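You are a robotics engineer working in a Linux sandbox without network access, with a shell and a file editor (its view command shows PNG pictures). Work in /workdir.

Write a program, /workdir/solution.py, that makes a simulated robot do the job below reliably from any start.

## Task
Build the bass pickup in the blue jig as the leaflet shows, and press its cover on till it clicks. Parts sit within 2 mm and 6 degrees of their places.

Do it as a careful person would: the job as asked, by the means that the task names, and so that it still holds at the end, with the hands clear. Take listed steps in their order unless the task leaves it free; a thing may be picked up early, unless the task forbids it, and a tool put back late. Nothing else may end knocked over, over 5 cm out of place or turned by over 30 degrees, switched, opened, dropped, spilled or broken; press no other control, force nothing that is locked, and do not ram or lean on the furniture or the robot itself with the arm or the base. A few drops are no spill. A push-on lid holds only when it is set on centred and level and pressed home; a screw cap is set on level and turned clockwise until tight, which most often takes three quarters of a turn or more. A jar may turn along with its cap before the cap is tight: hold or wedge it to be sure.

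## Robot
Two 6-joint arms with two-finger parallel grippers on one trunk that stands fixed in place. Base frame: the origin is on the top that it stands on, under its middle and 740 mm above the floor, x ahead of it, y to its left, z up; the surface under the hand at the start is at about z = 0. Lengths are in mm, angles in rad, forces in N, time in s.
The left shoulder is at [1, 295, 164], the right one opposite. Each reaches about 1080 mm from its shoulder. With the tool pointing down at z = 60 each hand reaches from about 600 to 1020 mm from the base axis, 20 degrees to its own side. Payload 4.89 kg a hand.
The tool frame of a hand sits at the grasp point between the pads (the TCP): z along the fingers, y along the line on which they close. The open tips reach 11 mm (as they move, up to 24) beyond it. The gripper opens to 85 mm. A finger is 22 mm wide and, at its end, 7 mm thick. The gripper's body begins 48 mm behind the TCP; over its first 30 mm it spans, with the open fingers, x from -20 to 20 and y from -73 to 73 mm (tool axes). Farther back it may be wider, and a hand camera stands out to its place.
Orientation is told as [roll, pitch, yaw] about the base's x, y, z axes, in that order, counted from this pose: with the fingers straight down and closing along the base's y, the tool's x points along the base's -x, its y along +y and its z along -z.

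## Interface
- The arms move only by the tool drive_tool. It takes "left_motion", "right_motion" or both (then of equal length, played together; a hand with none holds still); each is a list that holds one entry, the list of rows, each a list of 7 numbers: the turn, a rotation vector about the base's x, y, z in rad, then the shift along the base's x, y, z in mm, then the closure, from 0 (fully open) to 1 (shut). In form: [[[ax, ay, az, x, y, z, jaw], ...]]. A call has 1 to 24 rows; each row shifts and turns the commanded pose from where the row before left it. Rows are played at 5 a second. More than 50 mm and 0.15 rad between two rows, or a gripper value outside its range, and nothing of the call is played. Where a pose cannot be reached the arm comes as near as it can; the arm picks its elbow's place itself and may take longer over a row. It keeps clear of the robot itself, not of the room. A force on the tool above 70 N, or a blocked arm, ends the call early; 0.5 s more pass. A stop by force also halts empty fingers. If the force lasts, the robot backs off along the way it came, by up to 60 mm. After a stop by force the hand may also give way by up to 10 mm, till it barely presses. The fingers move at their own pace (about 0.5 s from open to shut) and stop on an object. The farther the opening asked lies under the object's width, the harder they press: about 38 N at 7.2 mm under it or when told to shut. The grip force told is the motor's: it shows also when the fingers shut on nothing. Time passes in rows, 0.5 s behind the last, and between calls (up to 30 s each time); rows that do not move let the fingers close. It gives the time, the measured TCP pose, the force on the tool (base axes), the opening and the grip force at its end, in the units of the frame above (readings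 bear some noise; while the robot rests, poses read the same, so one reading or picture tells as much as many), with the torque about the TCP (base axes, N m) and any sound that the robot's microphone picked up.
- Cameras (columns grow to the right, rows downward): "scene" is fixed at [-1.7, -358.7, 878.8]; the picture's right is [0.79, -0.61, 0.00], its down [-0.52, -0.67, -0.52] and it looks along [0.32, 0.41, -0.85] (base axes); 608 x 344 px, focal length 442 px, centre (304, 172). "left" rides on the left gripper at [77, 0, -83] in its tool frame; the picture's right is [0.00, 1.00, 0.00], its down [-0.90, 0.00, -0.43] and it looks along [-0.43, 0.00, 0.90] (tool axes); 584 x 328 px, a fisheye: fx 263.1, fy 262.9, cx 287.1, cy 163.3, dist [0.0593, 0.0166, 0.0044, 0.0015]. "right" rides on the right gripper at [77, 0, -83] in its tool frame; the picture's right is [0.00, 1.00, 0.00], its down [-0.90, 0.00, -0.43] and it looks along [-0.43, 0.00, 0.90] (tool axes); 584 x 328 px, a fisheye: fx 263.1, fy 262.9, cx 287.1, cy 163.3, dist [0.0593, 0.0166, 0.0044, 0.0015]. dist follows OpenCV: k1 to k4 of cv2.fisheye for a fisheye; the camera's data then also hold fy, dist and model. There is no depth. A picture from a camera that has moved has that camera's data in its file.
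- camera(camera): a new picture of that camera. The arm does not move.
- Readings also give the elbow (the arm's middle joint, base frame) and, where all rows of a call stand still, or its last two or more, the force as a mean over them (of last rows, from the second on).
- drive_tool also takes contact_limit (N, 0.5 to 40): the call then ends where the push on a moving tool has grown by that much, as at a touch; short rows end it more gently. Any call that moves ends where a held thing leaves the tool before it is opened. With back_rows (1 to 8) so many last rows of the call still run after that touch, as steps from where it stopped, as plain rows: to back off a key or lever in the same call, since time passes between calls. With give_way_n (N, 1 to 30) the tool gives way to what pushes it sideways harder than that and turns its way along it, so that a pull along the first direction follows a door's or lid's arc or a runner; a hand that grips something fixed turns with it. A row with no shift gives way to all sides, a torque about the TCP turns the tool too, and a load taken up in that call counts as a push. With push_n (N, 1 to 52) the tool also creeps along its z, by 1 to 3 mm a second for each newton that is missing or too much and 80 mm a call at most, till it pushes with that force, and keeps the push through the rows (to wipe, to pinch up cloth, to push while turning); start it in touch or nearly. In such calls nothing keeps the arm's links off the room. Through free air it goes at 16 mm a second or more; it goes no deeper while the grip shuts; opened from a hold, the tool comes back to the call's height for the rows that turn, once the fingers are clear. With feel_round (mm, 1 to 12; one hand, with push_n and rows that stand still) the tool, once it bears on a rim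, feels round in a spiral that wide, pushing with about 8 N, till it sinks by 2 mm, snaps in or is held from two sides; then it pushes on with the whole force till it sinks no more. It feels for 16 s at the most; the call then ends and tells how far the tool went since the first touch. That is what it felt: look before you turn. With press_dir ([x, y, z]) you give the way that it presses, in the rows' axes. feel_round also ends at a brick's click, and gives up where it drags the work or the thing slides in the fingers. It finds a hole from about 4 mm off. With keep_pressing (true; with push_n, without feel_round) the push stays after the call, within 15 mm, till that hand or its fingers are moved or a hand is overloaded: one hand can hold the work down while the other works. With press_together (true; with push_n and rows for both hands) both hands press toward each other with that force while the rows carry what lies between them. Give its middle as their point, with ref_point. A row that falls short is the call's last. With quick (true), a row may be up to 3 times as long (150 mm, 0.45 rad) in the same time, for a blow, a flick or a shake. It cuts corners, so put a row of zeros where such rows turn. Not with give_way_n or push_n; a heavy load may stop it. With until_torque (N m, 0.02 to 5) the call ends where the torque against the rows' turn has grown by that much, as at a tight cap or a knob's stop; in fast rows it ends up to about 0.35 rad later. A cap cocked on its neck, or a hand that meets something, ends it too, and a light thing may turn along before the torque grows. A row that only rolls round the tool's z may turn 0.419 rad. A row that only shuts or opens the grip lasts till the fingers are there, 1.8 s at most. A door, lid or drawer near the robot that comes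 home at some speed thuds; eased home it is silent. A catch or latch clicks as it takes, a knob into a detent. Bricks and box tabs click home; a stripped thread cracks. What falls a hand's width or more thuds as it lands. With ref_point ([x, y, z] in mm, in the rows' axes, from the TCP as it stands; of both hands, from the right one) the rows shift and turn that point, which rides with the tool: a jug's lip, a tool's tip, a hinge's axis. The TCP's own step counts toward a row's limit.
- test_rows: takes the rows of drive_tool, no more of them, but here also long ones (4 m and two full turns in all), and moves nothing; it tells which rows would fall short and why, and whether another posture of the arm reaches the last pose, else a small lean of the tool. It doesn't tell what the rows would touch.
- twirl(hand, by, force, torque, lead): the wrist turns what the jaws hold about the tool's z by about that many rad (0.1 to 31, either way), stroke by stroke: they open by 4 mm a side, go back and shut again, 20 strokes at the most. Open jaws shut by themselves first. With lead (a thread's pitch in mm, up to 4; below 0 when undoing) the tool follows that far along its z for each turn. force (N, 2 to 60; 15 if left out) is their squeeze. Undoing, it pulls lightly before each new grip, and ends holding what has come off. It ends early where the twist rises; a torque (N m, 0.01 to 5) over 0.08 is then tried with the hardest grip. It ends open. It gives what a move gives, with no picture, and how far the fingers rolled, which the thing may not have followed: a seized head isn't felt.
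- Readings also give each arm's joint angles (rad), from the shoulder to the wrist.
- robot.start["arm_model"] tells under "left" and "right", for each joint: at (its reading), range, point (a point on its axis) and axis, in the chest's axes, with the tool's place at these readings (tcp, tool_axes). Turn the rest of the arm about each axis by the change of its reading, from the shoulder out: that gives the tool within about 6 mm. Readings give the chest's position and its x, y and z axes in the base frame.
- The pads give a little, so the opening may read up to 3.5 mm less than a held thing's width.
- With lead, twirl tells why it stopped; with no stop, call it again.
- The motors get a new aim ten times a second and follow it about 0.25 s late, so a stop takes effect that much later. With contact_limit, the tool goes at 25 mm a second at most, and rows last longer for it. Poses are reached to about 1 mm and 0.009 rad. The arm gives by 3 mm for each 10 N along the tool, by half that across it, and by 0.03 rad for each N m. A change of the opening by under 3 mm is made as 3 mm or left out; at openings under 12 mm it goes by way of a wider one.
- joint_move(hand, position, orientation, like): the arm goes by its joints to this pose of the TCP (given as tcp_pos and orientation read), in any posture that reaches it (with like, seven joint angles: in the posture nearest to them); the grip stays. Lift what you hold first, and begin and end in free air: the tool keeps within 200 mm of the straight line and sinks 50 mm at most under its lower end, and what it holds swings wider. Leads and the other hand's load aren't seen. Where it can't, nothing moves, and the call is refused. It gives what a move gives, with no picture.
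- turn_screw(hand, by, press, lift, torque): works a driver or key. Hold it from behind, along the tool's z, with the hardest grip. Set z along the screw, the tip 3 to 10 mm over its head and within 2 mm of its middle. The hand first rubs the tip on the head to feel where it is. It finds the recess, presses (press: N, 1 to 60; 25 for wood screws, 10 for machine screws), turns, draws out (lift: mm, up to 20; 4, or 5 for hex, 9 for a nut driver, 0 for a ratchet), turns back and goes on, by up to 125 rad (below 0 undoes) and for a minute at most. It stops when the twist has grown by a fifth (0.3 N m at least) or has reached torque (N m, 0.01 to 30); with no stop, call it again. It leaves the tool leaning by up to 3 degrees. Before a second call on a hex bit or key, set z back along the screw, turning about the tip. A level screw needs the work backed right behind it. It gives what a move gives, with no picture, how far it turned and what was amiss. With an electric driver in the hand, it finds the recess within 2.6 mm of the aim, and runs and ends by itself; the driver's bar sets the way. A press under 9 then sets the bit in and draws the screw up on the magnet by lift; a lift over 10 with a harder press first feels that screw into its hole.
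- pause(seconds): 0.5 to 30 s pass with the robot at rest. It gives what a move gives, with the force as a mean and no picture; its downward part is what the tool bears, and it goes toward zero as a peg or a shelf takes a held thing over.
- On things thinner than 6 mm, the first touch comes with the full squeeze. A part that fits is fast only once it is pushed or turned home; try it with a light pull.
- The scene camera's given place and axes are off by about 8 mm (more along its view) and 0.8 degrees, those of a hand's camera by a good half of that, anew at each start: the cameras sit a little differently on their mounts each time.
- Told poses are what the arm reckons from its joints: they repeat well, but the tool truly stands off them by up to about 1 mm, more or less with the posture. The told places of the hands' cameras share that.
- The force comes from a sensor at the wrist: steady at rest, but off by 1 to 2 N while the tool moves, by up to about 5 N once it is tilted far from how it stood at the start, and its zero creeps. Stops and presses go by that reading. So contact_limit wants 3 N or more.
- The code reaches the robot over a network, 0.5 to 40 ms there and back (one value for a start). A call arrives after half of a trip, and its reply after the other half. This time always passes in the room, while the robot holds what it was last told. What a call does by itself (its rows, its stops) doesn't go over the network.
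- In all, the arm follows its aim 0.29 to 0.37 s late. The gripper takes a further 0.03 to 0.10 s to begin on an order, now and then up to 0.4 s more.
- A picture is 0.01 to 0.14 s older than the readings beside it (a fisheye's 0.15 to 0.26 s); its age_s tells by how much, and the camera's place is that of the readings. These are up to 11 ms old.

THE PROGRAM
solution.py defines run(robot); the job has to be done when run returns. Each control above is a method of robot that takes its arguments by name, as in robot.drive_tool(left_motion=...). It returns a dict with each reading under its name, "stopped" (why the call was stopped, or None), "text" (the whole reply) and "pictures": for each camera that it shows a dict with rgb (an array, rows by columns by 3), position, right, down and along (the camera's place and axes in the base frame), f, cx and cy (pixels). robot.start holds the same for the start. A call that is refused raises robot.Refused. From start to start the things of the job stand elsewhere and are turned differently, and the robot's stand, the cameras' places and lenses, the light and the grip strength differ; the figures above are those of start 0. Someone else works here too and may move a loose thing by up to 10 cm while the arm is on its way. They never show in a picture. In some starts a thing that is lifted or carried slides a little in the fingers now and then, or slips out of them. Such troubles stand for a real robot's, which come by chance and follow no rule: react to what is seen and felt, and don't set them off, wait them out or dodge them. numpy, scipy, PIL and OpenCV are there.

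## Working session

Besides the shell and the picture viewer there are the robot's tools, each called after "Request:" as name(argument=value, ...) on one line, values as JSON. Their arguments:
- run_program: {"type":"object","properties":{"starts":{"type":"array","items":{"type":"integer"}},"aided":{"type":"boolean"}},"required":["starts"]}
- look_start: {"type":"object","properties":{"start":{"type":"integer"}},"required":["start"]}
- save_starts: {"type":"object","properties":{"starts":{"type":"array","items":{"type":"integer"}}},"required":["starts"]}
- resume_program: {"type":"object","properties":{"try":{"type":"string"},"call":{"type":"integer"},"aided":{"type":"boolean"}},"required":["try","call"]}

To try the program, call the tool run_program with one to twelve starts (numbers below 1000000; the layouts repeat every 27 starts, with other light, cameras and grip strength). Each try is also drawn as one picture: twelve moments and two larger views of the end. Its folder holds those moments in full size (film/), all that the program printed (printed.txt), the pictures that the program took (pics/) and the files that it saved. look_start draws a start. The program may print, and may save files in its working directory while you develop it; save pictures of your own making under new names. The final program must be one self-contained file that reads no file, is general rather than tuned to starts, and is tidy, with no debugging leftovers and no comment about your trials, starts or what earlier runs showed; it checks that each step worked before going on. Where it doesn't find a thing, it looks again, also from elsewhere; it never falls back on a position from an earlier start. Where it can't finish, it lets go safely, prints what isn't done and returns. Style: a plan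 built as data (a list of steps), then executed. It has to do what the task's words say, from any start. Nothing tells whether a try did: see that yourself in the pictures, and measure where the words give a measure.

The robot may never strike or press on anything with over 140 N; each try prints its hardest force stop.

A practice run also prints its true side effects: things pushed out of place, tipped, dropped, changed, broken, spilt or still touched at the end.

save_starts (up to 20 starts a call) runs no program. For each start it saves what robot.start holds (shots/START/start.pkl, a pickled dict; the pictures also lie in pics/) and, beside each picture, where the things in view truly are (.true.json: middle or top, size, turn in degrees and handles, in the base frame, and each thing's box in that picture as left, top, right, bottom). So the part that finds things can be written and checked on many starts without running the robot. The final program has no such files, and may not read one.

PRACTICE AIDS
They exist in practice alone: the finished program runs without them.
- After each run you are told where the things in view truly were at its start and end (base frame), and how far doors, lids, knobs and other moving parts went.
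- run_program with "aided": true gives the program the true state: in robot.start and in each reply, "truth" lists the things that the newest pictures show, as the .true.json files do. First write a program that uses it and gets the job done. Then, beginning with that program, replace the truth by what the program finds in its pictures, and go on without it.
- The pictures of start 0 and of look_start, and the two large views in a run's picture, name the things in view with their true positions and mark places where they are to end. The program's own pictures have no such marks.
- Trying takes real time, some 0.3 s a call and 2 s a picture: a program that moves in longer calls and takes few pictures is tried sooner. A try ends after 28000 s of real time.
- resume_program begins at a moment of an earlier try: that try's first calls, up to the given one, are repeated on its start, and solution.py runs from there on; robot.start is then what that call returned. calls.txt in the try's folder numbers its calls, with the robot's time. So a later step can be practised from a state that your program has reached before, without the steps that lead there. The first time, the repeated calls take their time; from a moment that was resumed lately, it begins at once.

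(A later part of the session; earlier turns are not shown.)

```bash
cd /workdir && cat src/0* src/1_* src/2_* 2>/dev/null
```

```text
"""Build the bass pickup in its blue jig, in the order of the leaflet, and click its cover on.

Parts are found by fitting their drawings to the edges in the hand cameras' pictures. PLAN, at the
end of this file, lists the steps; each is carried out and checked before the next one begins.

Lengths are in mm and angles in rad. A frame is a 4 x 4 matrix; a pose is the six numbers x, y, z,
roll, pitch, yaw. A part's frame lies in the middle of its underside, x along it and z up. A hand's
frame lies at the TCP with z up the fingers, y along their closing line and the camera toward -x.
"""
import copy
import functools
import itertools
import re
from collections import namedtuple
from dataclasses import dataclass

import cv2
import numpy as np
from numpy.linalg import inv, norm
from scipy import ndimage
from scipy.spatial.transform import Rotation


class Trouble(Exception):
    """Something did not work out; the step that met it may look again and retry."""


# ---------------------------------------------------------------- frames

def frame(x=0.0, y=0.0, z=0.0, roll=0.0, pitch=0.0, yaw=0.0):
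    result = np.eye(4)
    result[:3, :3] = Rotation.from_euler("xyz", [roll, pitch, yaw]).as_matrix()
    result[:3, 3] = x, y, z
    return result


def wrap(angle, period=2 * np.pi):
    return (angle + period / 2) % period - period / 2


def pose_of(matrix, near_yaw=0.0):
    roll, pitch, yaw = Rotation.from_matrix(matrix[:3, :3]).as_euler("xyz")
    return np.r_[matrix[:3, 3], roll, pitch, near_yaw + wrap(yaw - near_yaw)]


def yaw_of(matrix):
    return np.arctan2(matrix[1, 0], matrix[0, 0])


def tilt_of(matrix):
    return np.arccos(np.clip(matrix[2, 2], -1, 1))


def levelled(matrix, z=0.0):
    return frame(*matrix[:2, 3], z, yaw=yaw_of(matrix))


def apply(matrix, points):
    """Points (n, 3) carried by one frame or by a stack of frames."""
    return np.asarray(points, float) @ np.swapaxes(matrix[..., :3, :3], -1, -2) + matrix[..., None, :3, 3]


def spot(matrix, point):
    return apply(matrix, [point])[0]


def nudge(step):
    """The frame (or stack of frames) of a shift and a rotation vector."""
    step = np.asarray(step, float)
    result = np.zeros(step.shape[:-1] + (4, 4))
    result[..., :3, :3] = Rotation.from_rotvec(step[..., 3:]).as_matrix()
    result[..., :3, 3] = step[..., :3]
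    result[..., 3, 3] = 1
    return result


def step_between(first, second):
    """The shift and rotation vector that lead from one frame to another, in the first one's axes."""
    change = inv(first) @ second
    return np.r_[change[:3, 3], Rotation.from_matrix(change[:3, :3]).as_rotvec()]


def unit(vectors):
    return vectors / (norm(vectors, axis=-1, keepdims=True) + 1e-12)


def raised(pose, by):
    return pose + [0, 0, by, 0, 0, 0]


# ---------------------------------------------------------------- drawings of the things

TRAY_TOP, RACK_TOP, BLOCK_TOP = 8.0, 12.5, 15.0
PLATE_SEAT, PLATE_THICK, SPACER_THICK, COIL_THICK, COVER_HIGH = 28.4, 2.0, 6.0, 12.4, 22.0
PIN_X, PIN_TOP, ROW_Y, POLE_PITCH = 51.0, 20.5, 12.5, 18.0
POLE_RADIUS, POLE_LONG, POLE_BEVEL = 4.75, 19.0, 0.7
POLE_XS = POLE_PITCH * np.arange(-2, 3)
SIDES = (-1, 1)
RACK_HOLES = np.array([(x, -205 + 32 * k) for x in (-105, -65) for k in range(-2, 3)], float)


def box(x, y, z):
    """A box from its three spans, each a pair of ends or half a width."""
    return np.array([(-span, span) if np.isscalar(span) else sorted(span) for span in (x, y, z)], float).T


def samples(points, directions):
    """Rows of a point, the edge's direction there and a weight: the samples of one edge err alike,
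    so that many count for little more than a few."""
    return np.c_[points, directions, np.full(len(points), 1 / (0.25 + 0.12 * len(points)))]


def line(start, end, spacing=2.5, trim=1.5):
    start, end = np.array(start, float), np.array(end, float)
    length = norm(end - start)
    along = (end - start) / length
    steps = np.linspace(trim, length - trim, max(2, round(length / spacing)))
    return samples(start + steps[:, None] * along, np.tile(along, (len(steps), 1)))


def rim(solid, z, spacing=2.5, trim=1.5):
    (x0, y0, _), (x1, y1, _) = solid
    corners = [(x0, y0, z), (x1, y0, z), (x1, y1, z), (x0, y1, z)]
    return np.vstack([line(corners[k - 1], corners[k], spacing, trim) for k in range(4)])


def ring(x, y, z, radius, count, arc=(0, 2 * np.pi)):
    turn = arc[0] + (np.arange(count) + 0.5) * (arc[1] - arc[0]) / count
    outward = np.c_[np.cos(turn), np.sin(turn), np.zeros(count)]
    return samples((x, y, z) + radius * outward, np.cross((0, 0, 1), outward))


@dataclass(eq=False)
class Shape:
    name: str
    boxes: list             # what it fills, to tell what it hides and what would touch it
    edges: list = ()        # samples of the edges that show in a picture
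    face: list = ()         # lines on its top that show its own colour
    round: bool = False     # a cylinder about z, whose edges are drawn as seen from +x and above

    def __post_init__(self):
        self.boxes = np.array(self.boxes)
        self.edges = np.vstack(self.edges) if len(self.edges) else np.zeros((0, 7))
        self.face = np.vstack(self.face)[:, :3] if len(self.face) else np.zeros((0, 3))
        self.low, self.high = self.boxes[:, 0].min(0), self.boxes[:, 1].max(0)


def draw_jig():
    base, pad, top = box(85.1, 50.1, (0, 20)), box(49.9, 18.7, (20, 26.7)), 32.5
    boxes, edges = [base, pad], [rim(base, 20, 3.5, 3), rim(base, 0, 5, 3), rim(pad, pad[1, 2], 4)]
    for end in SIDES:
        boxes.append(box((63.3 * end, 67.7 * end), 34.6, (20, top)))
        edges += [line((63.3 * end, -30.1, z), (63.3 * end, 30.1, z)) for z in (20.5, top)]
        edges.append(line((67.7 * end, -34.6, top), (67.7 * end, 34.6, top), 4))
        for side in SIDES:
            boxes.append(box((40.6 * end, 63.3 * end), (30.1 * side, 34.6 * side), (20, top)))
            edges += [line((40.6 * end, y * side, z), (63.3 * end, y * side, z), 3)
                      for y in (30.1, 34.6) for z in (20.2, top)]
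    return Shape("jig", boxes, edges, [rim(box(77, 43, 0), 20, 12)])


def draw_plate():
    sheet = box(62, 29, (0, PLATE_THICK))
    pins = [box(PIN_X * end + np.array([-1.3, 1.3]), ROW_Y * side + np.array([-1.3, 1.3]), (0, PIN_TOP))
            for end in SIDES for side in SIDES]
    return Shape("baseplate", [sheet] + pins, [rim(sheet, PLATE_THICK, 2, 3)],
                 [rim(box(42, y, 0), PLATE_THICK, 8) for y in (8, 22)])


def draw_spacer():
    top = SPACER_THICK
    whole, slot = box(57, 12, (0, top)), box(44.6, 6.5, (0, top))
    boxes = [box(57, (6.5 * side, 12 * side), (0, top)) for side in SIDES]
    boxes += [box((44.6 * end, 57 * end), 12, (0, top)) for end in SIDES]
    edges = [rim(whole, top), rim(whole, 0, 4), rim(slot, top), rim(slot, 0, 4)]
    edges += [ring(PIN_X * end, 0, top, 1.7, 10) for end in SIDES]
    return Shape("spacer", boxes, edges, [rim(box(47, 9.2, 0), top, 5)])


def draw_magnet():
    bar = box(44, 6, (0, SPACER_THICK))
    return Shape("magnet", [bar], [rim(box(44, 5.8, 0), SPACER_THICK, 1.7)], [rim(box(40, 2, 0), SPACER_THICK, 5)])


def draw_coil():
    top = COIL_THICK
    whole = box(57, 12, (0, top))
    edges = [rim(whole, top)] + [ring(x, 0, top, 4.8, 16) for x in POLE_XS]
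    edges += [ring(PIN_X * end, 0, top, 1.55, 8) for end in SIDES]
    return Shape("coil", [whole], edges, [rim(box(46, 8.5, 0), top, 5)])


def draw_cover():
    whole = box(61.2, 28.3, (0, COVER_HIGH))
    edges = [rim(whole, COVER_HIGH), rim(whole, 0, 4)]
    edges += [ring(x, ROW_Y * side, COVER_HIGH, 5.45, 12) for x in POLE_XS for side in SIDES]
    return Shape("cover", [whole], edges, [rim(box(50, y, 0), COVER_HIGH, 8) for y in (2, 23)])


def draw_pole():
    """Unlike the other parts, a pole piece has its frame in its very middle."""
    half, radius, bevel = POLE_LONG / 2, POLE_RADIUS, POLE_BEVEL
    edges = [ring(0, 0, half - bevel / 2, radius - bevel / 2, 20),
             ring(0, 0, bevel / 2 - half, radius - bevel / 2, 8, (-1.3, 1.3))]
    edges += [line((0, radius * side, -half), (0, radius * side, half), 2.2, 2) for side in SIDES]
    return Shape("pole piece", [box(radius, radius, half)], edges, [ring(0, 0, half, 2, 6)], round=True)


def draw_trays():
    """Both trays, in the bench's frame: midway between them, x away from the robot."""
    trays = [box(135, (120 * side, 290 * side), (-1, TRAY_TOP)) for side in SIDES]
    rack = box((-122, -48), (-284, -126), (0, RACK_TOP))
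    edges = [rim(tray, z, 6, 4) for tray in trays for z in (0, TRAY_TOP)]
    edges += [rim(rack, z, 6, 4) for z in (TRAY_TOP, RACK_TOP)]
    edges += [ring(x, y, RACK_TOP, 5.0, 12) for x, y in RACK_HOLES]
    return Shape("trays", trays + [rack], edges)


JIG, PLATE, SPACER, MAGNET = draw_jig(), draw_plate(), draw_spacer(), draw_magnet()
COIL, COVER, POLE, TRAYS = draw_coil(), draw_cover(), draw_pole(), draw_trays()

# What stands round the trays, in the bench's frame: the wall, its shelf, the cabinet, the leaflet.
FURNITURE = Shape("furniture", [box((385, 500), 1200, (0, 1200)), box((140, 500), 1200, (545, 640)),
                                box((-600, 115), (-1200, -690), (0, 290))])
LEAFLET = Shape("leaflet", [box((0, 200), 214, (0, 320))])
LEAFLET_FRAME = frame(x=132, pitch=0.5)
BENCH_TOP = Shape("bench", [box(2000, 2000, (-50, 0))])
TRUNK = Shape("trunk", [box((-100, 70), 50, (0, 135))])
ARM_FOOT = Shape("arm's foot", [box(x, y, (0, 90)) for x, y in ((76, 30), (58, 58), (30, 76))])


@dataclass(eq=False)
class Thing:
    shape: Shape
    frame: np.ndarray
    views: list = ()        # close pictures of it where it is now

    @property
    def position(self):
        return self.frame[:3, 3]


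def width_of(shape):
    return shape.high[1] - shape.low[1]


def tip_reach(opening):
    """How far the finger tips stand beyond the TCP."""
    return np.interp(opening, [17, 25, 34, 51, 68, 85], [24.4, 24.2, 23.4, 20.9, 16.8, 11.0])


def finger_boxes(opening):
    half, tip = opening / 2, -tip_reach(opening)
    sections = [(11, (half, half + 7.2), (tip, tip + 38)),
                (8, (half + 7, half + 11), (tip + 10, tip + 38)),
                (8, (half + 7, half + 16), (tip + 24, tip + 38)),
                (20, (max(half - 10, 6), half + 24), (tip + 38, tip + 52)),
                (20, (6, half + 36), (tip + 52, 48)),
                (20, (0, half + 36), (48, 60))]
    return [box(x, np.array(y) * side, z) for x, y, z in sections for side in SIDES]


@functools.cache
def swept_tips(width, opening):
    """Points on the finger tips, both at an opening and shut to a width."""
    points = skin(finger_boxes(width)[:2] + finger_boxes(opening)[:2], 4)
    return points[points[:, 2] < 0]


@functools.cache
def hand_skin(opening):
    """Points on a hand, its camera and its wrist."""
    fingers = finger_boxes(opening)
    body = [box(20, 64 + opening / 9, (48, 90)), box(40, 42, (78, 150)), box((-104, -40), 24, (70, 120))]
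    return np.vstack([skin(fingers[:2], 4), skin(fingers[2:6], 7), skin(fingers[6:] + body, 14),
                      skin([box(42, 42, (150, 280))], 30)])


def skin(boxes, spacing):
    """Points spread over the faces of boxes."""
    points = []
    for low, high in boxes:
        ticks = [np.linspace(a, b, int(np.ceil((b - a) / spacing)) + 1) for a, b in zip(low, high)]
        grid = np.stack(np.meshgrid(*ticks), -1).reshape(-1, 3)
        points.append(grid[((grid == low) | (grid == high)).any(1)])
    return np.vstack(points)


def gaps(points, things, limit=30.0):
    """For each point the distance to the nearest thing, below zero inside one, `limit` at most."""
    result = np.full(len(points), limit)
    for thing in things:
        local = apply(inv(thing.frame), points)
        near = np.flatnonzero(((local > thing.shape.low - limit) & (local < thing.shape.high + limit)).all(1))
        if len(near):
            low, high = thing.shape.boxes[:, 0], thing.shape.boxes[:, 1]
            out = np.maximum(low - local[near, None], local[near, None] - high)
            distance = norm(np.maximum(out, 0), axis=2) + np.minimum(out.max(2), 0)
            result[near] = np.minimum(result[near], distance.min(1))
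    return result


def hidden(points, eye, things):
    """Which points lie behind one of the things, seen from the eye."""
    result = np.zeros(len(points), bool)
    for thing in things:
        back = inv(thing.frame)
        start = apply(back, points)[:, None]
        way = spot(back, eye) - start
        way[abs(way) < 1e-9] = 1e-9
        first = (thing.shape.boxes[:, 0] + 0.2 - start) / way
        second = (thing.shape.boxes[:, 1] - 0.2 - start) / way
        enter, leave = np.minimum(first, second).max(2), np.maximum(first, second).min(2)
        result |= ((enter < leave) & (leave > 0) & (enter < 1)).any(1)
    return result


# ---------------------------------------------------------------- pictures

def camera_frame(picture):
    result = np.eye(4)
    axes = np.array([picture["right"], picture["down"], picture["along"]], float).T
    result[:3, :3] = Rotation.from_matrix(axes).as_matrix()
    result[:3, 3] = picture["position"]
    return result


class View:
    """A picture with its lens, its place and the hand that shows in it."""

    def __init__(self, picture, arm=None, opening=85.0):
        self.rgb = np.asarray(picture["rgb"], np.float32)
        self.focal = np.array([picture["f"], picture.get("fy", picture["f"])])
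        self.centre = np.array([picture["cx"], picture["cy"]])
        self.bend = np.array(picture["dist"]) if picture.get("model") == "fisheye" else None
        self.told, self.arm, self.fingers = camera_frame(picture), arm, []
        self.slack = np.eye(4)
        self.edge_maps = {}
        if arm is not None:
            self.hand = self.told @ inv(arm.camera)
            grown = np.array(finger_boxes(opening)) + np.array([-1.0, 1.0])[:, None] * [1.2, 0.3, 1.2]
            self.fingers = [Thing(Shape("fingers", grown), self.hand)]

    @property
    def frame(self):
        return self.told if self.arm is None else self.told @ self.arm.mount @ self.slack

    @property
    def eye(self):
        return self.frame[:3, 3]

    def middle(self):
        """The point of the bench in the middle of the part of the picture that no finger hides."""
        way = self.frame[:3, :3] @ [0, -0.15, 1]
        return self.eye - way * self.eye[2] / min(way[2], -0.5)

    def project(self, points):
        place = self.frame
        local = (points - place[:3, 3]) @ place[:3, :3]
        aside = np.hypot(local[..., 0], local[..., 1]) + 1e-9
        angle = np.arctan2(aside, local[..., 2])
        if self.bend is None:
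            radius = np.tan(np.minimum(angle, 1.4))
        else:
            radius = angle * (1 + angle ** 2 * np.polyval(self.bend[::-1], angle ** 2))
        return local[..., :2] * (radius / aside)[..., None] * self.focal + self.centre

    def inside(self, pixels, border=4):
        size = np.array(self.rgb.shape[1::-1])
< truncated lines 370-378 >
..., pixels.astype(np.float32), None, how,
                         borderMode=cv2.BORDER_REPLICATE)

    def edge_map(self, blur):
        if blur not in self.edge_maps:
            self.edge_maps[blur] = cv2.GaussianBlur(self.edge_map(0), (0, 0), blur) if blur else edge_map(self.rgb)
        return self.edge_maps[blur]

    def redness(self):
        red, green, blue = np.moveaxis(np.log(cv2.GaussianBlur(self.rgb, (0, 0), 1) + 8), 2, 0)
        return (red - green > 0.45) & (green - blue < 0.4 * (red - green))

    def without(self, grounds, things):
        """The same picture, blind to the cloth, to things and to the known edges of what they lie on."""
        blind = cv2.morphologyEx(self.redness().astype(np.uint8), cv2.MORPH_OPEN, np.ones((5, 5)))
        for thing in [*things, *self.fingers]:
            for solid in thing.shape.boxes if thing not in grounds else ():
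                pixels = self.project(apply(thing.frame, skin([solid], 15)))
                cv2.fillConvexPoly(blind, cv2.convexHull(pixels.round().astype(np.int32)), 1)
        known = np.zeros(blind.shape + (2,), np.float32)
        for ground in grounds:
            _, pixels, normals = trace(self, ground.frame, visible_edges(ground, self, grounds[1:])[0])
            for pixel, normal in zip(pixels, normals):
                ends = [tuple(int(16 * v) for v in pixel + 4 * side * normal[::-1] * [-1, 1]) for side in SIDES]
                cv2.line(known, *ends, (normal[0] ** 2 - normal[1] ** 2, 2 * normal[0] * normal[1]), 3, shift=4)
        edges = self.edge_map(0) * (1 - cv2.dilate(blind, np.ones((4, 4))))[..., None]
        result = copy.copy(self)
        result.edge_maps = {0: edges * ((unit(edges) * known).sum(2, keepdims=True) < 0.7)}
        return result


def edge_map(rgb):
    """For each pixel an edge's doubled direction, of length 1 for a clear edge and 0 for none."""
    image = cv2.GaussianBlur(np.log(rgb + 25), (0, 0), 0.8)
    across, down = (cv2.Sobel(image, -1, dx, 1 - dx, scale=1 / 8) for dx in (1, 0))
    doubled = np.dstack([(across ** 2 - down ** 2).sum(2), 2 * (across * down).sum(2)])
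    return doubled / (norm(doubled, axis=2, keepdims=True) + 0.035 ** 2)


def facing(shape, frames, eye):
    """The frames of a round shape turned about its axis, and end for end, to face the eye."""
    if not shape.round:
        return frames
    toward = eye - frames[..., :3, 3]
    axis = frames[..., :3, 2] * np.sign((frames[..., :3, 2] * toward).sum(-1, keepdims=True))
    side = unit(np.cross(axis, toward))
    result = frames.copy()
    result[..., :3, :3] = np.stack([np.cross(side, axis), side, axis], -1)
    return result


def trace(view, frames, edges):
    """Edge samples as points in space, as pixels and as unit normals in the picture."""
    points = apply(frames, edges[:, :3])
    pixels = view.project(points)
    along = unit(view.project(apply(frames, edges[:, :3] + 0.1 * edges[:, 3:6])) - pixels)
    return points, pixels, along[..., ::-1] * [-1, 1]


def visible_edges(thing, view, others):
    place = facing(thing.shape, thing.frame, view.eye)
    screens = [other for other in others if other is not thing] + ([] if thing.shape.round else [thing])
    return thing.shape.edges[view.shows(apply(place, thing.shape.edges[:, :3]), screens)], place


def find_edges(view, pixels, normals, reach):
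    """How far along each normal the picture's edge lies, and how clear it is (0 to 1)."""
    offsets = np.arange(-reach - 1, reach + 1.01, 0.25)
    along = normals[:, ::-1] * [-1, 1]
    profile = np.mean([view.sample((pixels + side * along)[:, None] + normals[:, None] * offsets[:, None],
                                   how=cv2.INTER_CUBIC) for side in (-1.2, 0, 1.2)], 0)
    slope, offsets = norm(profile[:, 6:] - profile[:, :-6], axis=2) / 1.5, offsets[3:-3]
    peaks = (slope[:, 1:-1] >= slope[:, :-2]) & (slope[:, 1:-1] > slope[:, 2:])
    merit = peaks * slope[:, 1:-1] * np.exp(-0.5 * (offsets[1:-1] / reach) ** 2)
    best, rows = merit.argmax(1) + 1, np.arange(len(pixels))
    before, top, after = (slope[rows, best + k] for k in (-1, 0, 1))
    fine = np.clip(0.5 * (before - after) / np.minimum(before - 2 * top + after, -1e-6), -1, 1)
    level = top / (norm(profile[rows, best + 3], axis=1) + 60)
    return offsets[best] + 0.25 * fine, np.clip((level - 0.015) / 0.035, 0, 1) * (merit.max(1) > 0)


def crowded(pixels, normals, all_pixels, all_normals):
    """Which samples have a parallel edge so near that the two blur into one."""
    apart = all_pixels[None] - pixels[:, None]
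    across = abs((apart * normals[:, None]).sum(2))
    parallel = abs(normals @ all_normals.T) > 0.96
    return (parallel & (across > 0.5) & (across < 2.4) & (norm(apart, axis=2) < 7)).any(1)


def measure(group, view, others, reach):
    """Compare the drawings of things with a picture: points, their misses in pixels, weights and
    the change of each miss with a shift of its point."""
    traced = []
    for thing in group:
        edges, place = visible_edges(thing, view, [*group, *others])
        traced.append((*trace(view, place, edges), edges[:, 6]))
    points, pixels, normals, shares = (np.concatenate(column) for column in zip(*traced))
    if not len(points):
        return points, np.zeros(0), np.zeros(0), points
    miss, weight = find_edges(view, pixels, normals, reach)
    weight = weight * shares * np.where(crowded(pixels, normals, pixels, normals), 0.3, 1)
    slopes = np.stack([((view.project(points + 0.01 * axis) - pixels) * normals).sum(1) / 0.01
                       for axis in np.eye(3)], 1)
    return points, miss, weight, slopes


def levers(place, points, slopes):
    """How the misses change as the points are nudged in the axes of a frame."""
    return np.hstack([slopes @ place[:3, :3], np.cross(points - place[:3, 3], slopes) @ place[:3, :3]])


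def trust(miss, weight, reach):
    return weight / (1 + (miss / max(0.4, reach / 4)) ** 2)


def fit(group, views, spread, others=(), reaches=(2.5, 2, 1.5, 1.25, 1.25), expected=None):
    """Move things, as one piece, onto the edges in the pictures. `spread` tells how far the first
    may lie from where it is expected, along and about its own axes."""
    lead = group[0]
    expected = lead.frame if expected is None else expected
    stiffness = 1 / np.array(spread, float) ** 2
    for reach in reaches:
        matrix, vector = np.diag(stiffness), stiffness * step_between(lead.frame, expected)
        for view in views:
            points, miss, weight, slopes = measure(group, view, others, reach)
            rows = levers(lead.frame, points, slopes)
            weighted = rows.T * trust(miss, weight, reach)
            matrix, vector = matrix + weighted @ rows, vector + weighted @ miss
        shift(group, lead.frame @ nudge(np.linalg.solve(matrix, vector)))


def shift(group, new_frame):
    """Put the first thing of a group at a new frame and take the others along."""
    change = new_frame @ inv(group[0].frame)
    for thing in group:
        thing.frame = change @ thing.frame


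def agreement(group, views, others=(), within=1.0):
    """The share of the visible edges of things that the pictures bear out to within some pixels, on
    their poorer way: lengthwise or crosswise."""
    found, count = np.zeros(2), np.zeros(2)
    for thing, view in itertools.product(group, views):
        edges, place = visible_edges(thing, view, others)
        if len(edges):
            _, pixels, normals = trace(view, place, edges)
            miss, weight = find_edges(view, pixels, normals, within + 0.5)
            parallel = edge_support(view, pixels[None], normals[None], 0)[0] > 0.1
            found += ((abs(miss) < within) * np.minimum(2 * weight, 1) * parallel) @ edges[:, 3:5] ** 2
            count += (edges[:, 3:5] ** 2).sum(0)
    return (found / np.maximum(count, 0.25 * (group[0].shape.edges[:, 3:5] ** 2).sum(0))).min()


def edge_support(view, pixels, normals, blur):
    doubled = view.sample(pixels, view.edge_map(blur))
    return (doubled[..., 0] * (normals[..., 0] ** 2 - normals[..., 1] ** 2)
            + doubled[..., 1] * 2 * normals[..., 0] * normals[..., 1])


def support(thing, frames, views, others, blur, most=120):
    """For each of many frames near a thing's own, how well its edges would lie on the pictures'."""
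    total = np.zeros(len(frames))
    for view in views:
        edges, _ = visible_edges(thing, view, others)
        if len(edges):
            picked = edges[np.linspace(0, len(edges) - 1, min(most, len(edges))).astype(int)]
            _, pixels, normals = trace(view, facing(thing.shape, frames, view.eye), picked)
            total += edge_support(view, pixels, normals, blur) @ picked[:, 6] * len(edges) / len(picked)
    return total


def home_in(thing, views, spread, others=(), rounds=4, tries=700):
    """Search round a thing's frame, ever more narrowly, for the one that the pictures support best."""
    random = np.random.default_rng(0)
    spread = np.array(spread, float)
    middle, scatter = np.zeros(6), np.diag(spread ** 2)
    for blur in np.geomspace(2.0, 0.7, rounds).round(1):
        steps = random.multivariate_normal(middle, scatter, tries)
        steps[0] = middle
        merit = support(thing, thing.frame @ nudge(steps), views, others, blur)
        best = steps[np.argsort(-merit)[:tries // 35]]
        middle = best[0]
        scatter = (best - middle).T @ (best - middle) / len(best) + np.diag((0.04 * spread) ** 2)
    thing.frame = thing.frame @ nudge(middle)


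def calibrate(arm, views, targets, others, reaches):
    """Find how the camera truly sits on its mount, from views of things that stand on the bench."""
    stiffness = 1 / np.r_[[8, 8, 8, 0.02, 0.02, 0.02], np.tile([20, 20, 0.01, 1e-5, 1e-5, 0.1], len(targets)),
                          np.tile([0.3, 0.3, 0.3, 0.0012, 0.0012, 0.0012], len(views))] ** 2
    for reach in reaches:
        state = np.concatenate([step_between(np.eye(4), arm.mount), np.zeros(6 * len(targets))]
                               + [step_between(np.eye(4), view.slack) for view in views])
        matrix, vector = np.diag(stiffness), -stiffness * state
        for (k, view), (j, target) in itertools.product(enumerate(views), enumerate(targets)):
            points, miss, weight, slopes = measure([target], view, [*targets, *others], reach)
            rows = np.zeros((len(points), len(state) // 6, 6))
            rows[:, 0] = -levers(view.frame, points, slopes)
            rows[:, 1 + j] = levers(target.frame, points, slopes)
            rows[:, 1 + len(targets) + k] = rows[:, 0] * (reach <= 4)
            rows = rows.reshape(len(points), len(state))
            weighted = rows.T * trust(miss, weight, reach)
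            matrix, vector = matrix + weighted @ rows, vector + weighted @ miss
        steps = iter(nudge(np.linalg.solve(matrix, vector).reshape(-1, 6)))
        arm.mount = arm.mount @ next(steps)
        for target in targets:
            target.frame = target.frame @ next(steps)
        for view in views:
            view.slack = view.slack @ next(steps)


class Chart:
    """A level grid, onto which pictures are laid to search them at a true scale."""

    def __init__(self, middle, half, cell):
        self.xs, self.ys = (np.arange(-h, h + cell / 2, cell) + m for m, h in zip(middle, half))
        self.cell = cell

    def points(self, z):
        x, y = np.meshgrid(self.xs, self.ys, indexing="ij")
        return np.dstack([x, y, np.full(x.shape, float(z))])

    def lay(self, view, z, things=()):
        """The picture as it would look from straight above, and where it tells anything."""
        points = self.points(z)
        coarse = points[::4, ::4]
        clear = view.shows(coarse.reshape(-1, 3), things).reshape(coarse.shape[:2])
        clear = np.kron(ndimage.binary_erosion(clear, border_value=1), np.ones((4, 4), bool))
        return view.sample(view.project(points), how=cv2.INTER_CUBIC).clip(0, 255), clear[:len(self.xs), :len(self.ys)]

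    def stamp(self, points, values, size):
        """A square kernel with values put at level offsets from its middle."""
        half = int(size / self.cell) + 2
        kernel = np.zeros((2 * half + 1, 2 * half + 1), np.float32)
        cells = np.round(points[:, :2] / self.cell).astype(int) + half
        np.add.at(kernel, tuple(cells.T), values)
        return kernel

    def peaks(self, merit, least, apart, most):
        """The cells of the highest separate peaks."""
        tops = (merit == ndimage.maximum_filter(merit, 2 * int(apart / self.cell) + 1)) & (merit > least)
        return sorted(zip(*np.nonzero(tops)), key=lambda cell: -merit[cell])[:most]


def slide(image, kernel):
    return cv2.filter2D(image, -1, kernel, borderType=cv2.BORDER_CONSTANT)


def match_outline(shape, view, chart, foot):
    """The likeliest level frames of a shape in one picture, by its top edges. Those that run
    crosswise count as much as those that run lengthwise, however few they are."""
    top = np.bincount(np.round(shape.edges[:, 2]).astype(int)).argmax()
    edges = shape.edges[abs(shape.edges[:, 2] - top) < 1]
    weights = (edges[:, 3:5] ** 2 / (edges[:, 3:5] ** 2).sum(0)).mean(1)
    image, clear = chart.lay(view, foot + top)
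    doubled = cv2.GaussianBlur(edge_map(image), (0, 0), 1.0) * clear[..., None]
    size, yaws, merits = norm(edges[:, :2], axis=1).max(), np.arange(0, np.pi, 0.06), []
    for yaw in yaws:
        points = apply(frame(yaw=yaw), edges[:, :3])
        turn = 2 * (np.arctan2(edges[:, 4], edges[:, 3]) + yaw)
        merits.append(slide(doubled[..., 0], chart.stamp(points, np.cos(turn) * weights, size))
                      - slide(doubled[..., 1], chart.stamp(points, np.sin(turn) * weights, size)))
    merit, best = np.max(merits, 0), np.argmax(merits, 0)
    return [(merit[i, j], frame(chart.xs[i], chart.ys[j], foot, yaw=yaws[best[i, j]]))
            for i, j in chart.peaks(merit, 0.2, 10, 8)]


def find_trays(views):
    """The bench's frame, roughly, from where the pictures show two wooden trays; else None."""
    chart = Chart((380, 0), (330, 750), 5)
    wood, seen = 0, 0
    for view in views:
        image, clear = chart.lay(view, TRAY_TOP)
        red, green, blue = np.moveaxis(np.log(image + 5), 2, 0)
        warm = red - blue - np.percentile((red - blue)[clear], 35) if clear.any() else red * 0
        wood = wood + clear * ((warm > 0.35) & (green - blue > 0.45 * (red - blue)))
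        seen = seen + clear
    vote = (np.minimum(1.5 * wood / np.maximum(seen, 1), 1) - 0.3 * (seen > 0)).astype(np.float32)
    grid = Chart((0, 0), (160, 315), 5).points(TRAY_TOP - 1).reshape(-1, 3)
    gap = gaps(grid, [Thing(TRAYS, np.eye(4))])
    values = np.where(gap < 0, 1.0, np.where(gap < 25, -1.0, 0.0)) / (gap < 0).sum()
    merit = slide(vote, chart.stamp(grid, values, 320))
    merit[chart.xs < 220] = 0
    for i, j in chart.peaks(merit, 0.25, 100, 1):
        return frame(chart.xs[i], chart.ys[j])
    return None
```

```bash
cd /workdir && sed -n 45,62p src/2_vision.py; cat src/3_*
```

```text
        if self.bend is None:
            radius = np.tan(np.minimum(angle, 1.4))
        else:
            radius = angle * (1 + angle ** 2 * np.polyval(self.bend[::-1], angle ** 2))
        return local[..., :2] * (radius / aside)[..., None] * self.focal + self.centre

    def inside(self, pixels, border=4):
        size = np.array(self.rgb.shape[1::-1])
        within = ((pixels > border) & (pixels < size - 1 - border)).all(-1)
        return within if self.bend is None else within & (norm(pixels - self.centre, axis=-1) < 300)

    def shows(self, points, things=()):
        return self.inside(self.project(points)) & ~hidden(points, self.eye, [*things, *self.fingers])

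    def sample(self, pixels, image=None, how=cv2.INTER_LINEAR):
        """The picture's values at a table of pixels."""
        return cv2.remap(self.rgb if image is None else image, pixels.astype(np.float32), None, how,
                         borderMode=cv2.BORDER_REPLICATE)
# ---------------------------------------------------------------- moving the arms

JAW_SPAN = 85.0
ELBOW_MOST = 2.70       # folded farther, an arm meets its own shoulder
WORK_HIGH = 215.0       # up to this height of the TCP, a wrist passes under the shelf
UNSEEN_TOP = 42.0       # loose parts that were not noticed stay below this


class Arm:
    """One arm: its joints, its camera, where it was last told to be and what it holds."""

    def __init__(self, name, start):
        self.name = name
        model = start["arm_model"][name]
        chest = frame(*start["chest position"])
        chest[:3, :3] = np.array(start["chest axes"]).T
        joints = [k for k, axis in enumerate(model["axis"]) if any(axis)]
        self.rest, self.range = np.array(model["at"])[joints], np.array(model["range"])[joints]
        self.range[2, 1] = min(self.range[2, 1], ELBOW_MOST + 0.05)
        self.points = apply(chest, np.array(model["point"])[joints])
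        self.axes = unit(np.array(model["axis"])[joints]) @ chest[:3, :3].T
        self.rest_hand = frame(*model["tcp"])
        self.rest_hand[:3, :3] = Rotation.from_matrix(np.array(model["tool_axes"]).T * [-1, 1, -1]).as_matrix()
        self.rest_hand = chest @ self.rest_hand
        self.aim = np.r_[start[name + "_tcp_pos"], start[name + "_orientation"]]
        self.opening = JAW_SPAN
        self.camera = inv(frame(*self.aim)) @ camera_frame(start["pictures"][name])
        self.mount, self.calibrated, self.parked = np.eye(4), False, False
        self.held, self.span = None, 0.0        # what it holds, and how wide that is
        self.grip = self.taken = np.eye(4)      # the held thing in the hand's frame: now and as taken
        self.middle = 0.0       # where along the hand's y its camera sees the pads meet

    def forward(self, angles):
        """The joints' points and axes, and the hand's frame."""
        turns = Rotation.from_rotvec(self.axes * (angles - self.rest)[:, None]).as_matrix()
        turn, offset, points, axes = np.eye(3), np.zeros(3), [], []
        for point, axis, own in zip(self.points, self.axes, turns):
            points.append(turn @ point + offset)
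            axes.append(turn @ axis)
            turn = turn @ own
            offset = points[-1] - turn @ point
        hand = np.eye(4)
        hand[:3, :3], hand[:3, 3] = turn, offset
        return np.array(points), np.array(axes), hand @ self.rest_hand

    def solve(self, pose):
        """The joint angles for a pose, with its yaw taken as it is wound; None if out of range."""
        goal, angles = frame(*pose), self.rest.copy()
        wrist, rest_wrist = (spot(hand, (0, 0, 240)) - self.points[0] for hand in (goal, self.rest_hand))
        swing = wrap(np.arctan2(wrist[1], wrist[0]) - np.arctan2(rest_wrist[1], rest_wrist[0]))
        angles[0] += swing * self.axes[0, 2]
        angles[-1] += (pose[5] - yaw_of(self.rest_hand) - swing) * self.axes[-1, 2]
        for _ in range(25):
            points, axes, hand = self.forward(angles)
            turn = Rotation.from_matrix(goal[:3, :3] @ hand[:3, :3].T).as_rotvec()
            error = np.r_[goal[:3, 3] - hand[:3, 3], 200 * turn]
            if norm(error) < 1:
                return angles if self.leeway(angles) > 0.05 else None
            rows = np.hstack([np.cross(axes, hand[:3, 3] - points), 200 * axes]).T
            change = np.linalg.solve(rows.T @ rows + 100 * np.eye(6), rows.T @ error)
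            angles = angles + change / max(1, abs(change).max() / 0.4)
        return None

    def leeway(self, angles):
        """How far the joints are from their ends, and the elbow and wrist from lying straight."""
        return min((angles - self.range[:, 0]).min(), (self.range[:, 1] - angles).min(),
                   angles[2] - 0.3, abs(np.sin(angles[4])) - 0.25)

    def links(self, angles):
        """Points along the forearm and the wrist, which are some 60 mm thick round them."""
        points, axes, hand = self.forward(angles)
        elbow, first, second, third = points[2:]
        chain = [elbow, first, second, second + axes[4] * ((third - second) @ axes[4]), spot(hand, (0, 0, 190))]
        return np.vstack([np.linspace(a, b, 6) for a, b in zip(chain, chain[1:])])

    def skin(self, opening):
        """Points on the hand and on what it holds, in the hand's frame."""
        held = [apply(self.grip, skin(self.held.shape.boxes, 8))] if self.held else []
        return np.vstack([hand_skin(opening)] + held)


def between(first, second, step, turn):
    """Poses from the first (left out) to the second, no farther apart than a step and a turn."""
    change = second - first
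    count = max(1, int(np.ceil(max(norm(change[:3]) / step, abs(change[3:]).sum() / turn))))
    return [first + change * k / count for k in range(1, count + 1)]


def rows_through(poses, opening):
    rows = []
    for first, second in zip(poses, poses[1:]):
        turn = Rotation.from_euler("xyz", second[3:]) * Rotation.from_euler("xyz", first[3:]).inv()
        turn = turn.as_rotvec() * (abs(second[3:] - first[3:]).max() > 1e-9)
        rows.append([*map(float, turn), *map(float, second[:3] - first[:3]), 1 - float(opening) / JAW_SPAN])
    return rows


class Rig:
    """The robot, and the room as far as it is known: plans ways through it and drives them."""

    def __init__(self, robot):
        self.robot, self.reading = robot, robot.start
        self.arms = {name: Arm(name, robot.start) for name in ("right", "left")}
        self.bench = self.leaflet = None
        self.body = [Thing(TRUNK, np.eye(4))] + [Thing(ARM_FOOT, frame(*arm.points[0, :2])) for arm in self.arms.values()]
        self.room = []
        self.loose = []
        self.clicked = False

    def set_bench(self, place):
        self.bench, self.leaflet = Thing(TRAYS, place), Thing(LEAFLET, place @ LEAFLET_FRAME)
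        self.room = [self.bench, self.leaflet, Thing(FURNITURE, place), Thing(BENCH_TOP, place)]

    def obstacles(self, *but):
        held = [arm.held for arm in self.arms.values()]
        return [thing for thing in self.room + self.body + self.loose if thing not in but and thing not in held]

    def pose(self, arm):
        told = frame(*self.reading[arm.name + "_tcp_pos"], *self.reading[arm.name + "_orientation"])
        return pose_of(told, arm.aim[5])

    def force(self, arm):
        return np.array(self.reading[arm.name + "_contact_force"])

    def width(self, arm):
        return self.reading[arm.name + "_width"]

    def drive(self, arm, *goals, step=45.0, turn=0.14, opening=None, settle=0, **options):
        """Go straight from goal to goal. Tells whether the way was gone to its end."""
        arm.opening = arm.opening if opening is None else float(np.clip(opening, 0, JAW_SPAN))
        arm.parked = False
        poses = [arm.aim]
        for goal in goals:
            poses += between(poses[-1], np.array(goal, float), step, turn)
        poses += [poses[-1]] * settle
        while len(poses) > 1:
            part, poses = poses[:25], poses[24:]
            self.reading = self.robot.drive_tool(**{arm.name + "_motion": [rows_through(part, arm.opening)]},
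                                                 **options)
            self.clicked |= bool(re.search("heard:.*(snap|click)", self.reading["text"]))
            reached, stopped = self.pose(arm), self.reading["stopped"] or ""
            if arm.held:
                arm.held.frame = frame(*reached) @ arm.grip
                if "left the tool" in stopped or self.width(arm) < arm.span - 4.5:
                    arm.aim, name, arm.held = reached, arm.held.shape.name, None
                    raise Trouble(f"the {name} slipped out of the fingers")
            if "row's line" in stopped:
                dense = np.vstack([np.linspace(a, b, 200) for a, b in zip(part, part[1:])])
                arm.aim = dense[norm((dense - reached) * [1, 1, 1, 50, 50, 50], axis=1).argmin()]
                return False
            if stopped or "out of reach" in self.reading["text"] or "push_n" in options:
                arm.aim = reached
                return False
            arm.aim = part[-1].copy()
            if norm(self.force(arm)) < 2:
                arm.aim += 0.3 * (reached - part[-1])
        return True

    def creep(self, arm, *goals, force=4.0, step=1.5, settle=1):
        """Go slowly from goal to goal. Tells whether the hand met no such force."""
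        return self.drive(arm, *goals, step=step, contact_limit=force, settle=settle)

    def set_opening(self, arm, opening):
        self.drive(arm, arm.aim, opening=opening)

    def look(self, arm):
        picture = self.robot.camera(camera=arm.name)["pictures"][arm.name]
        return View(picture, arm, self.width(arm))

    def clearance(self, points, poses, things):
        return gaps(np.vstack([apply(frame(*pose), points) for pose in poses]), things).min()

    def reaches(self, arm, pose):
        """Whether the joints allow a pose with the forearm and wrist clear of the room."""
        angles = arm.solve(pose)
        return angles is not None and gaps(arm.links(angles), self.room, 80.0).min() > 68

    def short_rows(self, arm, poses):
        """The rows of a way that the robot itself finds out of reach, counted back from the last."""
        rows = rows_through([arm.aim] + list(poses), arm.opening)
        try:
            text = self.robot.test_rows(**{arm.name + "_motion": [rows]})["text"]
        except self.robot.Refused:
            return [len(rows)]
        listed = re.search(r"short: row ([\d, ]+)", text)
        return [len(rows) - int(row) for row in re.findall(r"\d+", listed[1])] if listed else [len(rows)] * ("short" in text)

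    def route(self, arm, goal, opening, then=()):
        """A free way to a goal: up, across (if need be by the middle of the bench) and down."""
        points, things = arm.skin(max(opening, self.width(arm))), self.obstacles()
        if not all(self.reaches(arm, pose) for pose in (goal, *then)):
            return None
        middle = (arm.aim + goal) / 2
        hub = np.r_[self.bench.position[0] + 10, middle[1], 0, 0, 0, middle[5]]
        for height, vias in itertools.product((0, 95, 130, 170, WORK_HIGH), ([], [hub])):
            ends = [np.r_[pose[:2], max(pose[2], height), pose[3:]] for pose in (arm.aim, goal)]
            level = ends[:1] + [raised(via, (ends[0][2] + ends[1][2]) / 2) for via in vias] + ends[1:]
            across = [pose for a, b in zip(level, level[1:]) for pose in between(a, b, 25, 0.2)]
            lowest = min(apply(frame(*pose), points)[:, 2].min() for pose in ends + across)
            if lowest < UNSEEN_TOP or self.clearance(points, across, things) < 10:
                continue
            if self.clearance(arm.skin(opening), between(ends[1], goal, 15, 1), things) < 1:
                return None
            if not all(self.reaches(arm, pose) for pose in across[::2]):
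                continue
            way = [pose for pose, before in zip(level + [goal], [arm.aim] + level) if norm(pose - before) > 1e-6] or [goal]
            poses = [arm.aim] + way + list(then)
            short = self.short_rows(arm, [pose for a, b in zip(poses, poses[1:]) for pose in between(a, b, 200, 0.7)])
            if not short:
                return way
            if min(short) <= len(then):
                return None
        return None

    def travel(self, arm, goal, opening=None, then=()):
        """Go to a goal by a free way, if there is one that also allows the poses after it."""
        opening = arm.opening if opening is None else opening
        self.park(next(other for other in self.arms.values() if other is not arm))
        if arm.aim[2] > WORK_HIGH + 80:
            self.drive(arm, np.r_[arm.aim[:2], WORK_HIGH, arm.aim[3:]])
        way = self.route(arm, goal, self.width(arm) if arm.held else opening, then)
        if way is None:
            return False
        if not self.drive(arm, *way, opening=opening, step=35 if arm.held else 48, settle=2):
            raise Trouble(f"the {arm.name} arm was stopped on its way")
        return True

    def park(self, arm):
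        """Lift an arm high up before its own shoulder, where the other one can pass under it."""
        if arm.parked:
            return
        base = arm.points[0]
        goal = np.array([base[0] + 255, base[1] - 135 * np.sign(base[1]), 500, 0, 0, 0])
        here = arm.aim
        low = np.r_[here[:2], max(here[2], WORK_HIGH), here[3:]]
        near = np.r_[goal[:2], low[2], goal[3:]]
        if not self.drive(arm, low, near, goal):
            raise Trouble(f"the {arm.name} arm could not be parked")
        arm.parked = True

    def windings(self, arm, place):
        """The poses of a hand's frame, one for each way to wind the wrist to it."""
        pose = pose_of(place)
        return [pose + [0, 0, 0, 0, 0, turns * 2 * np.pi] for turns in (-1, 0, 1)
                if abs(pose[5] + turns * 2 * np.pi) < 4.7]

    def face(self, arm, point, distance, yaw, pitch):
        """Bring a point into the free part of the camera's picture, as nearly in the way asked as
        the room allows. Tells whether it allows any way."""
        choices = sorted(itertools.product(np.arange(-4, 5) * np.pi / 4, (0, -0.25, 0.3, -0.55, 0.6), (1, 1.25, 1.6)),
                         key=lambda c: 0.5 * abs(c[0]) + 2 * abs(c[1]) + 2.5 * (c[2] - 1))
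        opening = arm.opening if arm.held else JAW_SPAN
        points = arm.skin(opening)
        for turn, lean, farther in choices:
            place = frame(*point, pitch=pitch + lean, yaw=yaw + turn)
            place = place @ frame(*(-arm.camera[:3, 3] - distance * farther * np.array([0.247, 0, -0.969])))
            for pose in sorted(self.windings(arm, place), key=lambda p: abs(p[5] - arm.aim[5])):
                if self.clearance(points, [pose], self.obstacles()) > 12 and self.travel(arm, pose, opening):
                    return True
        return False
```

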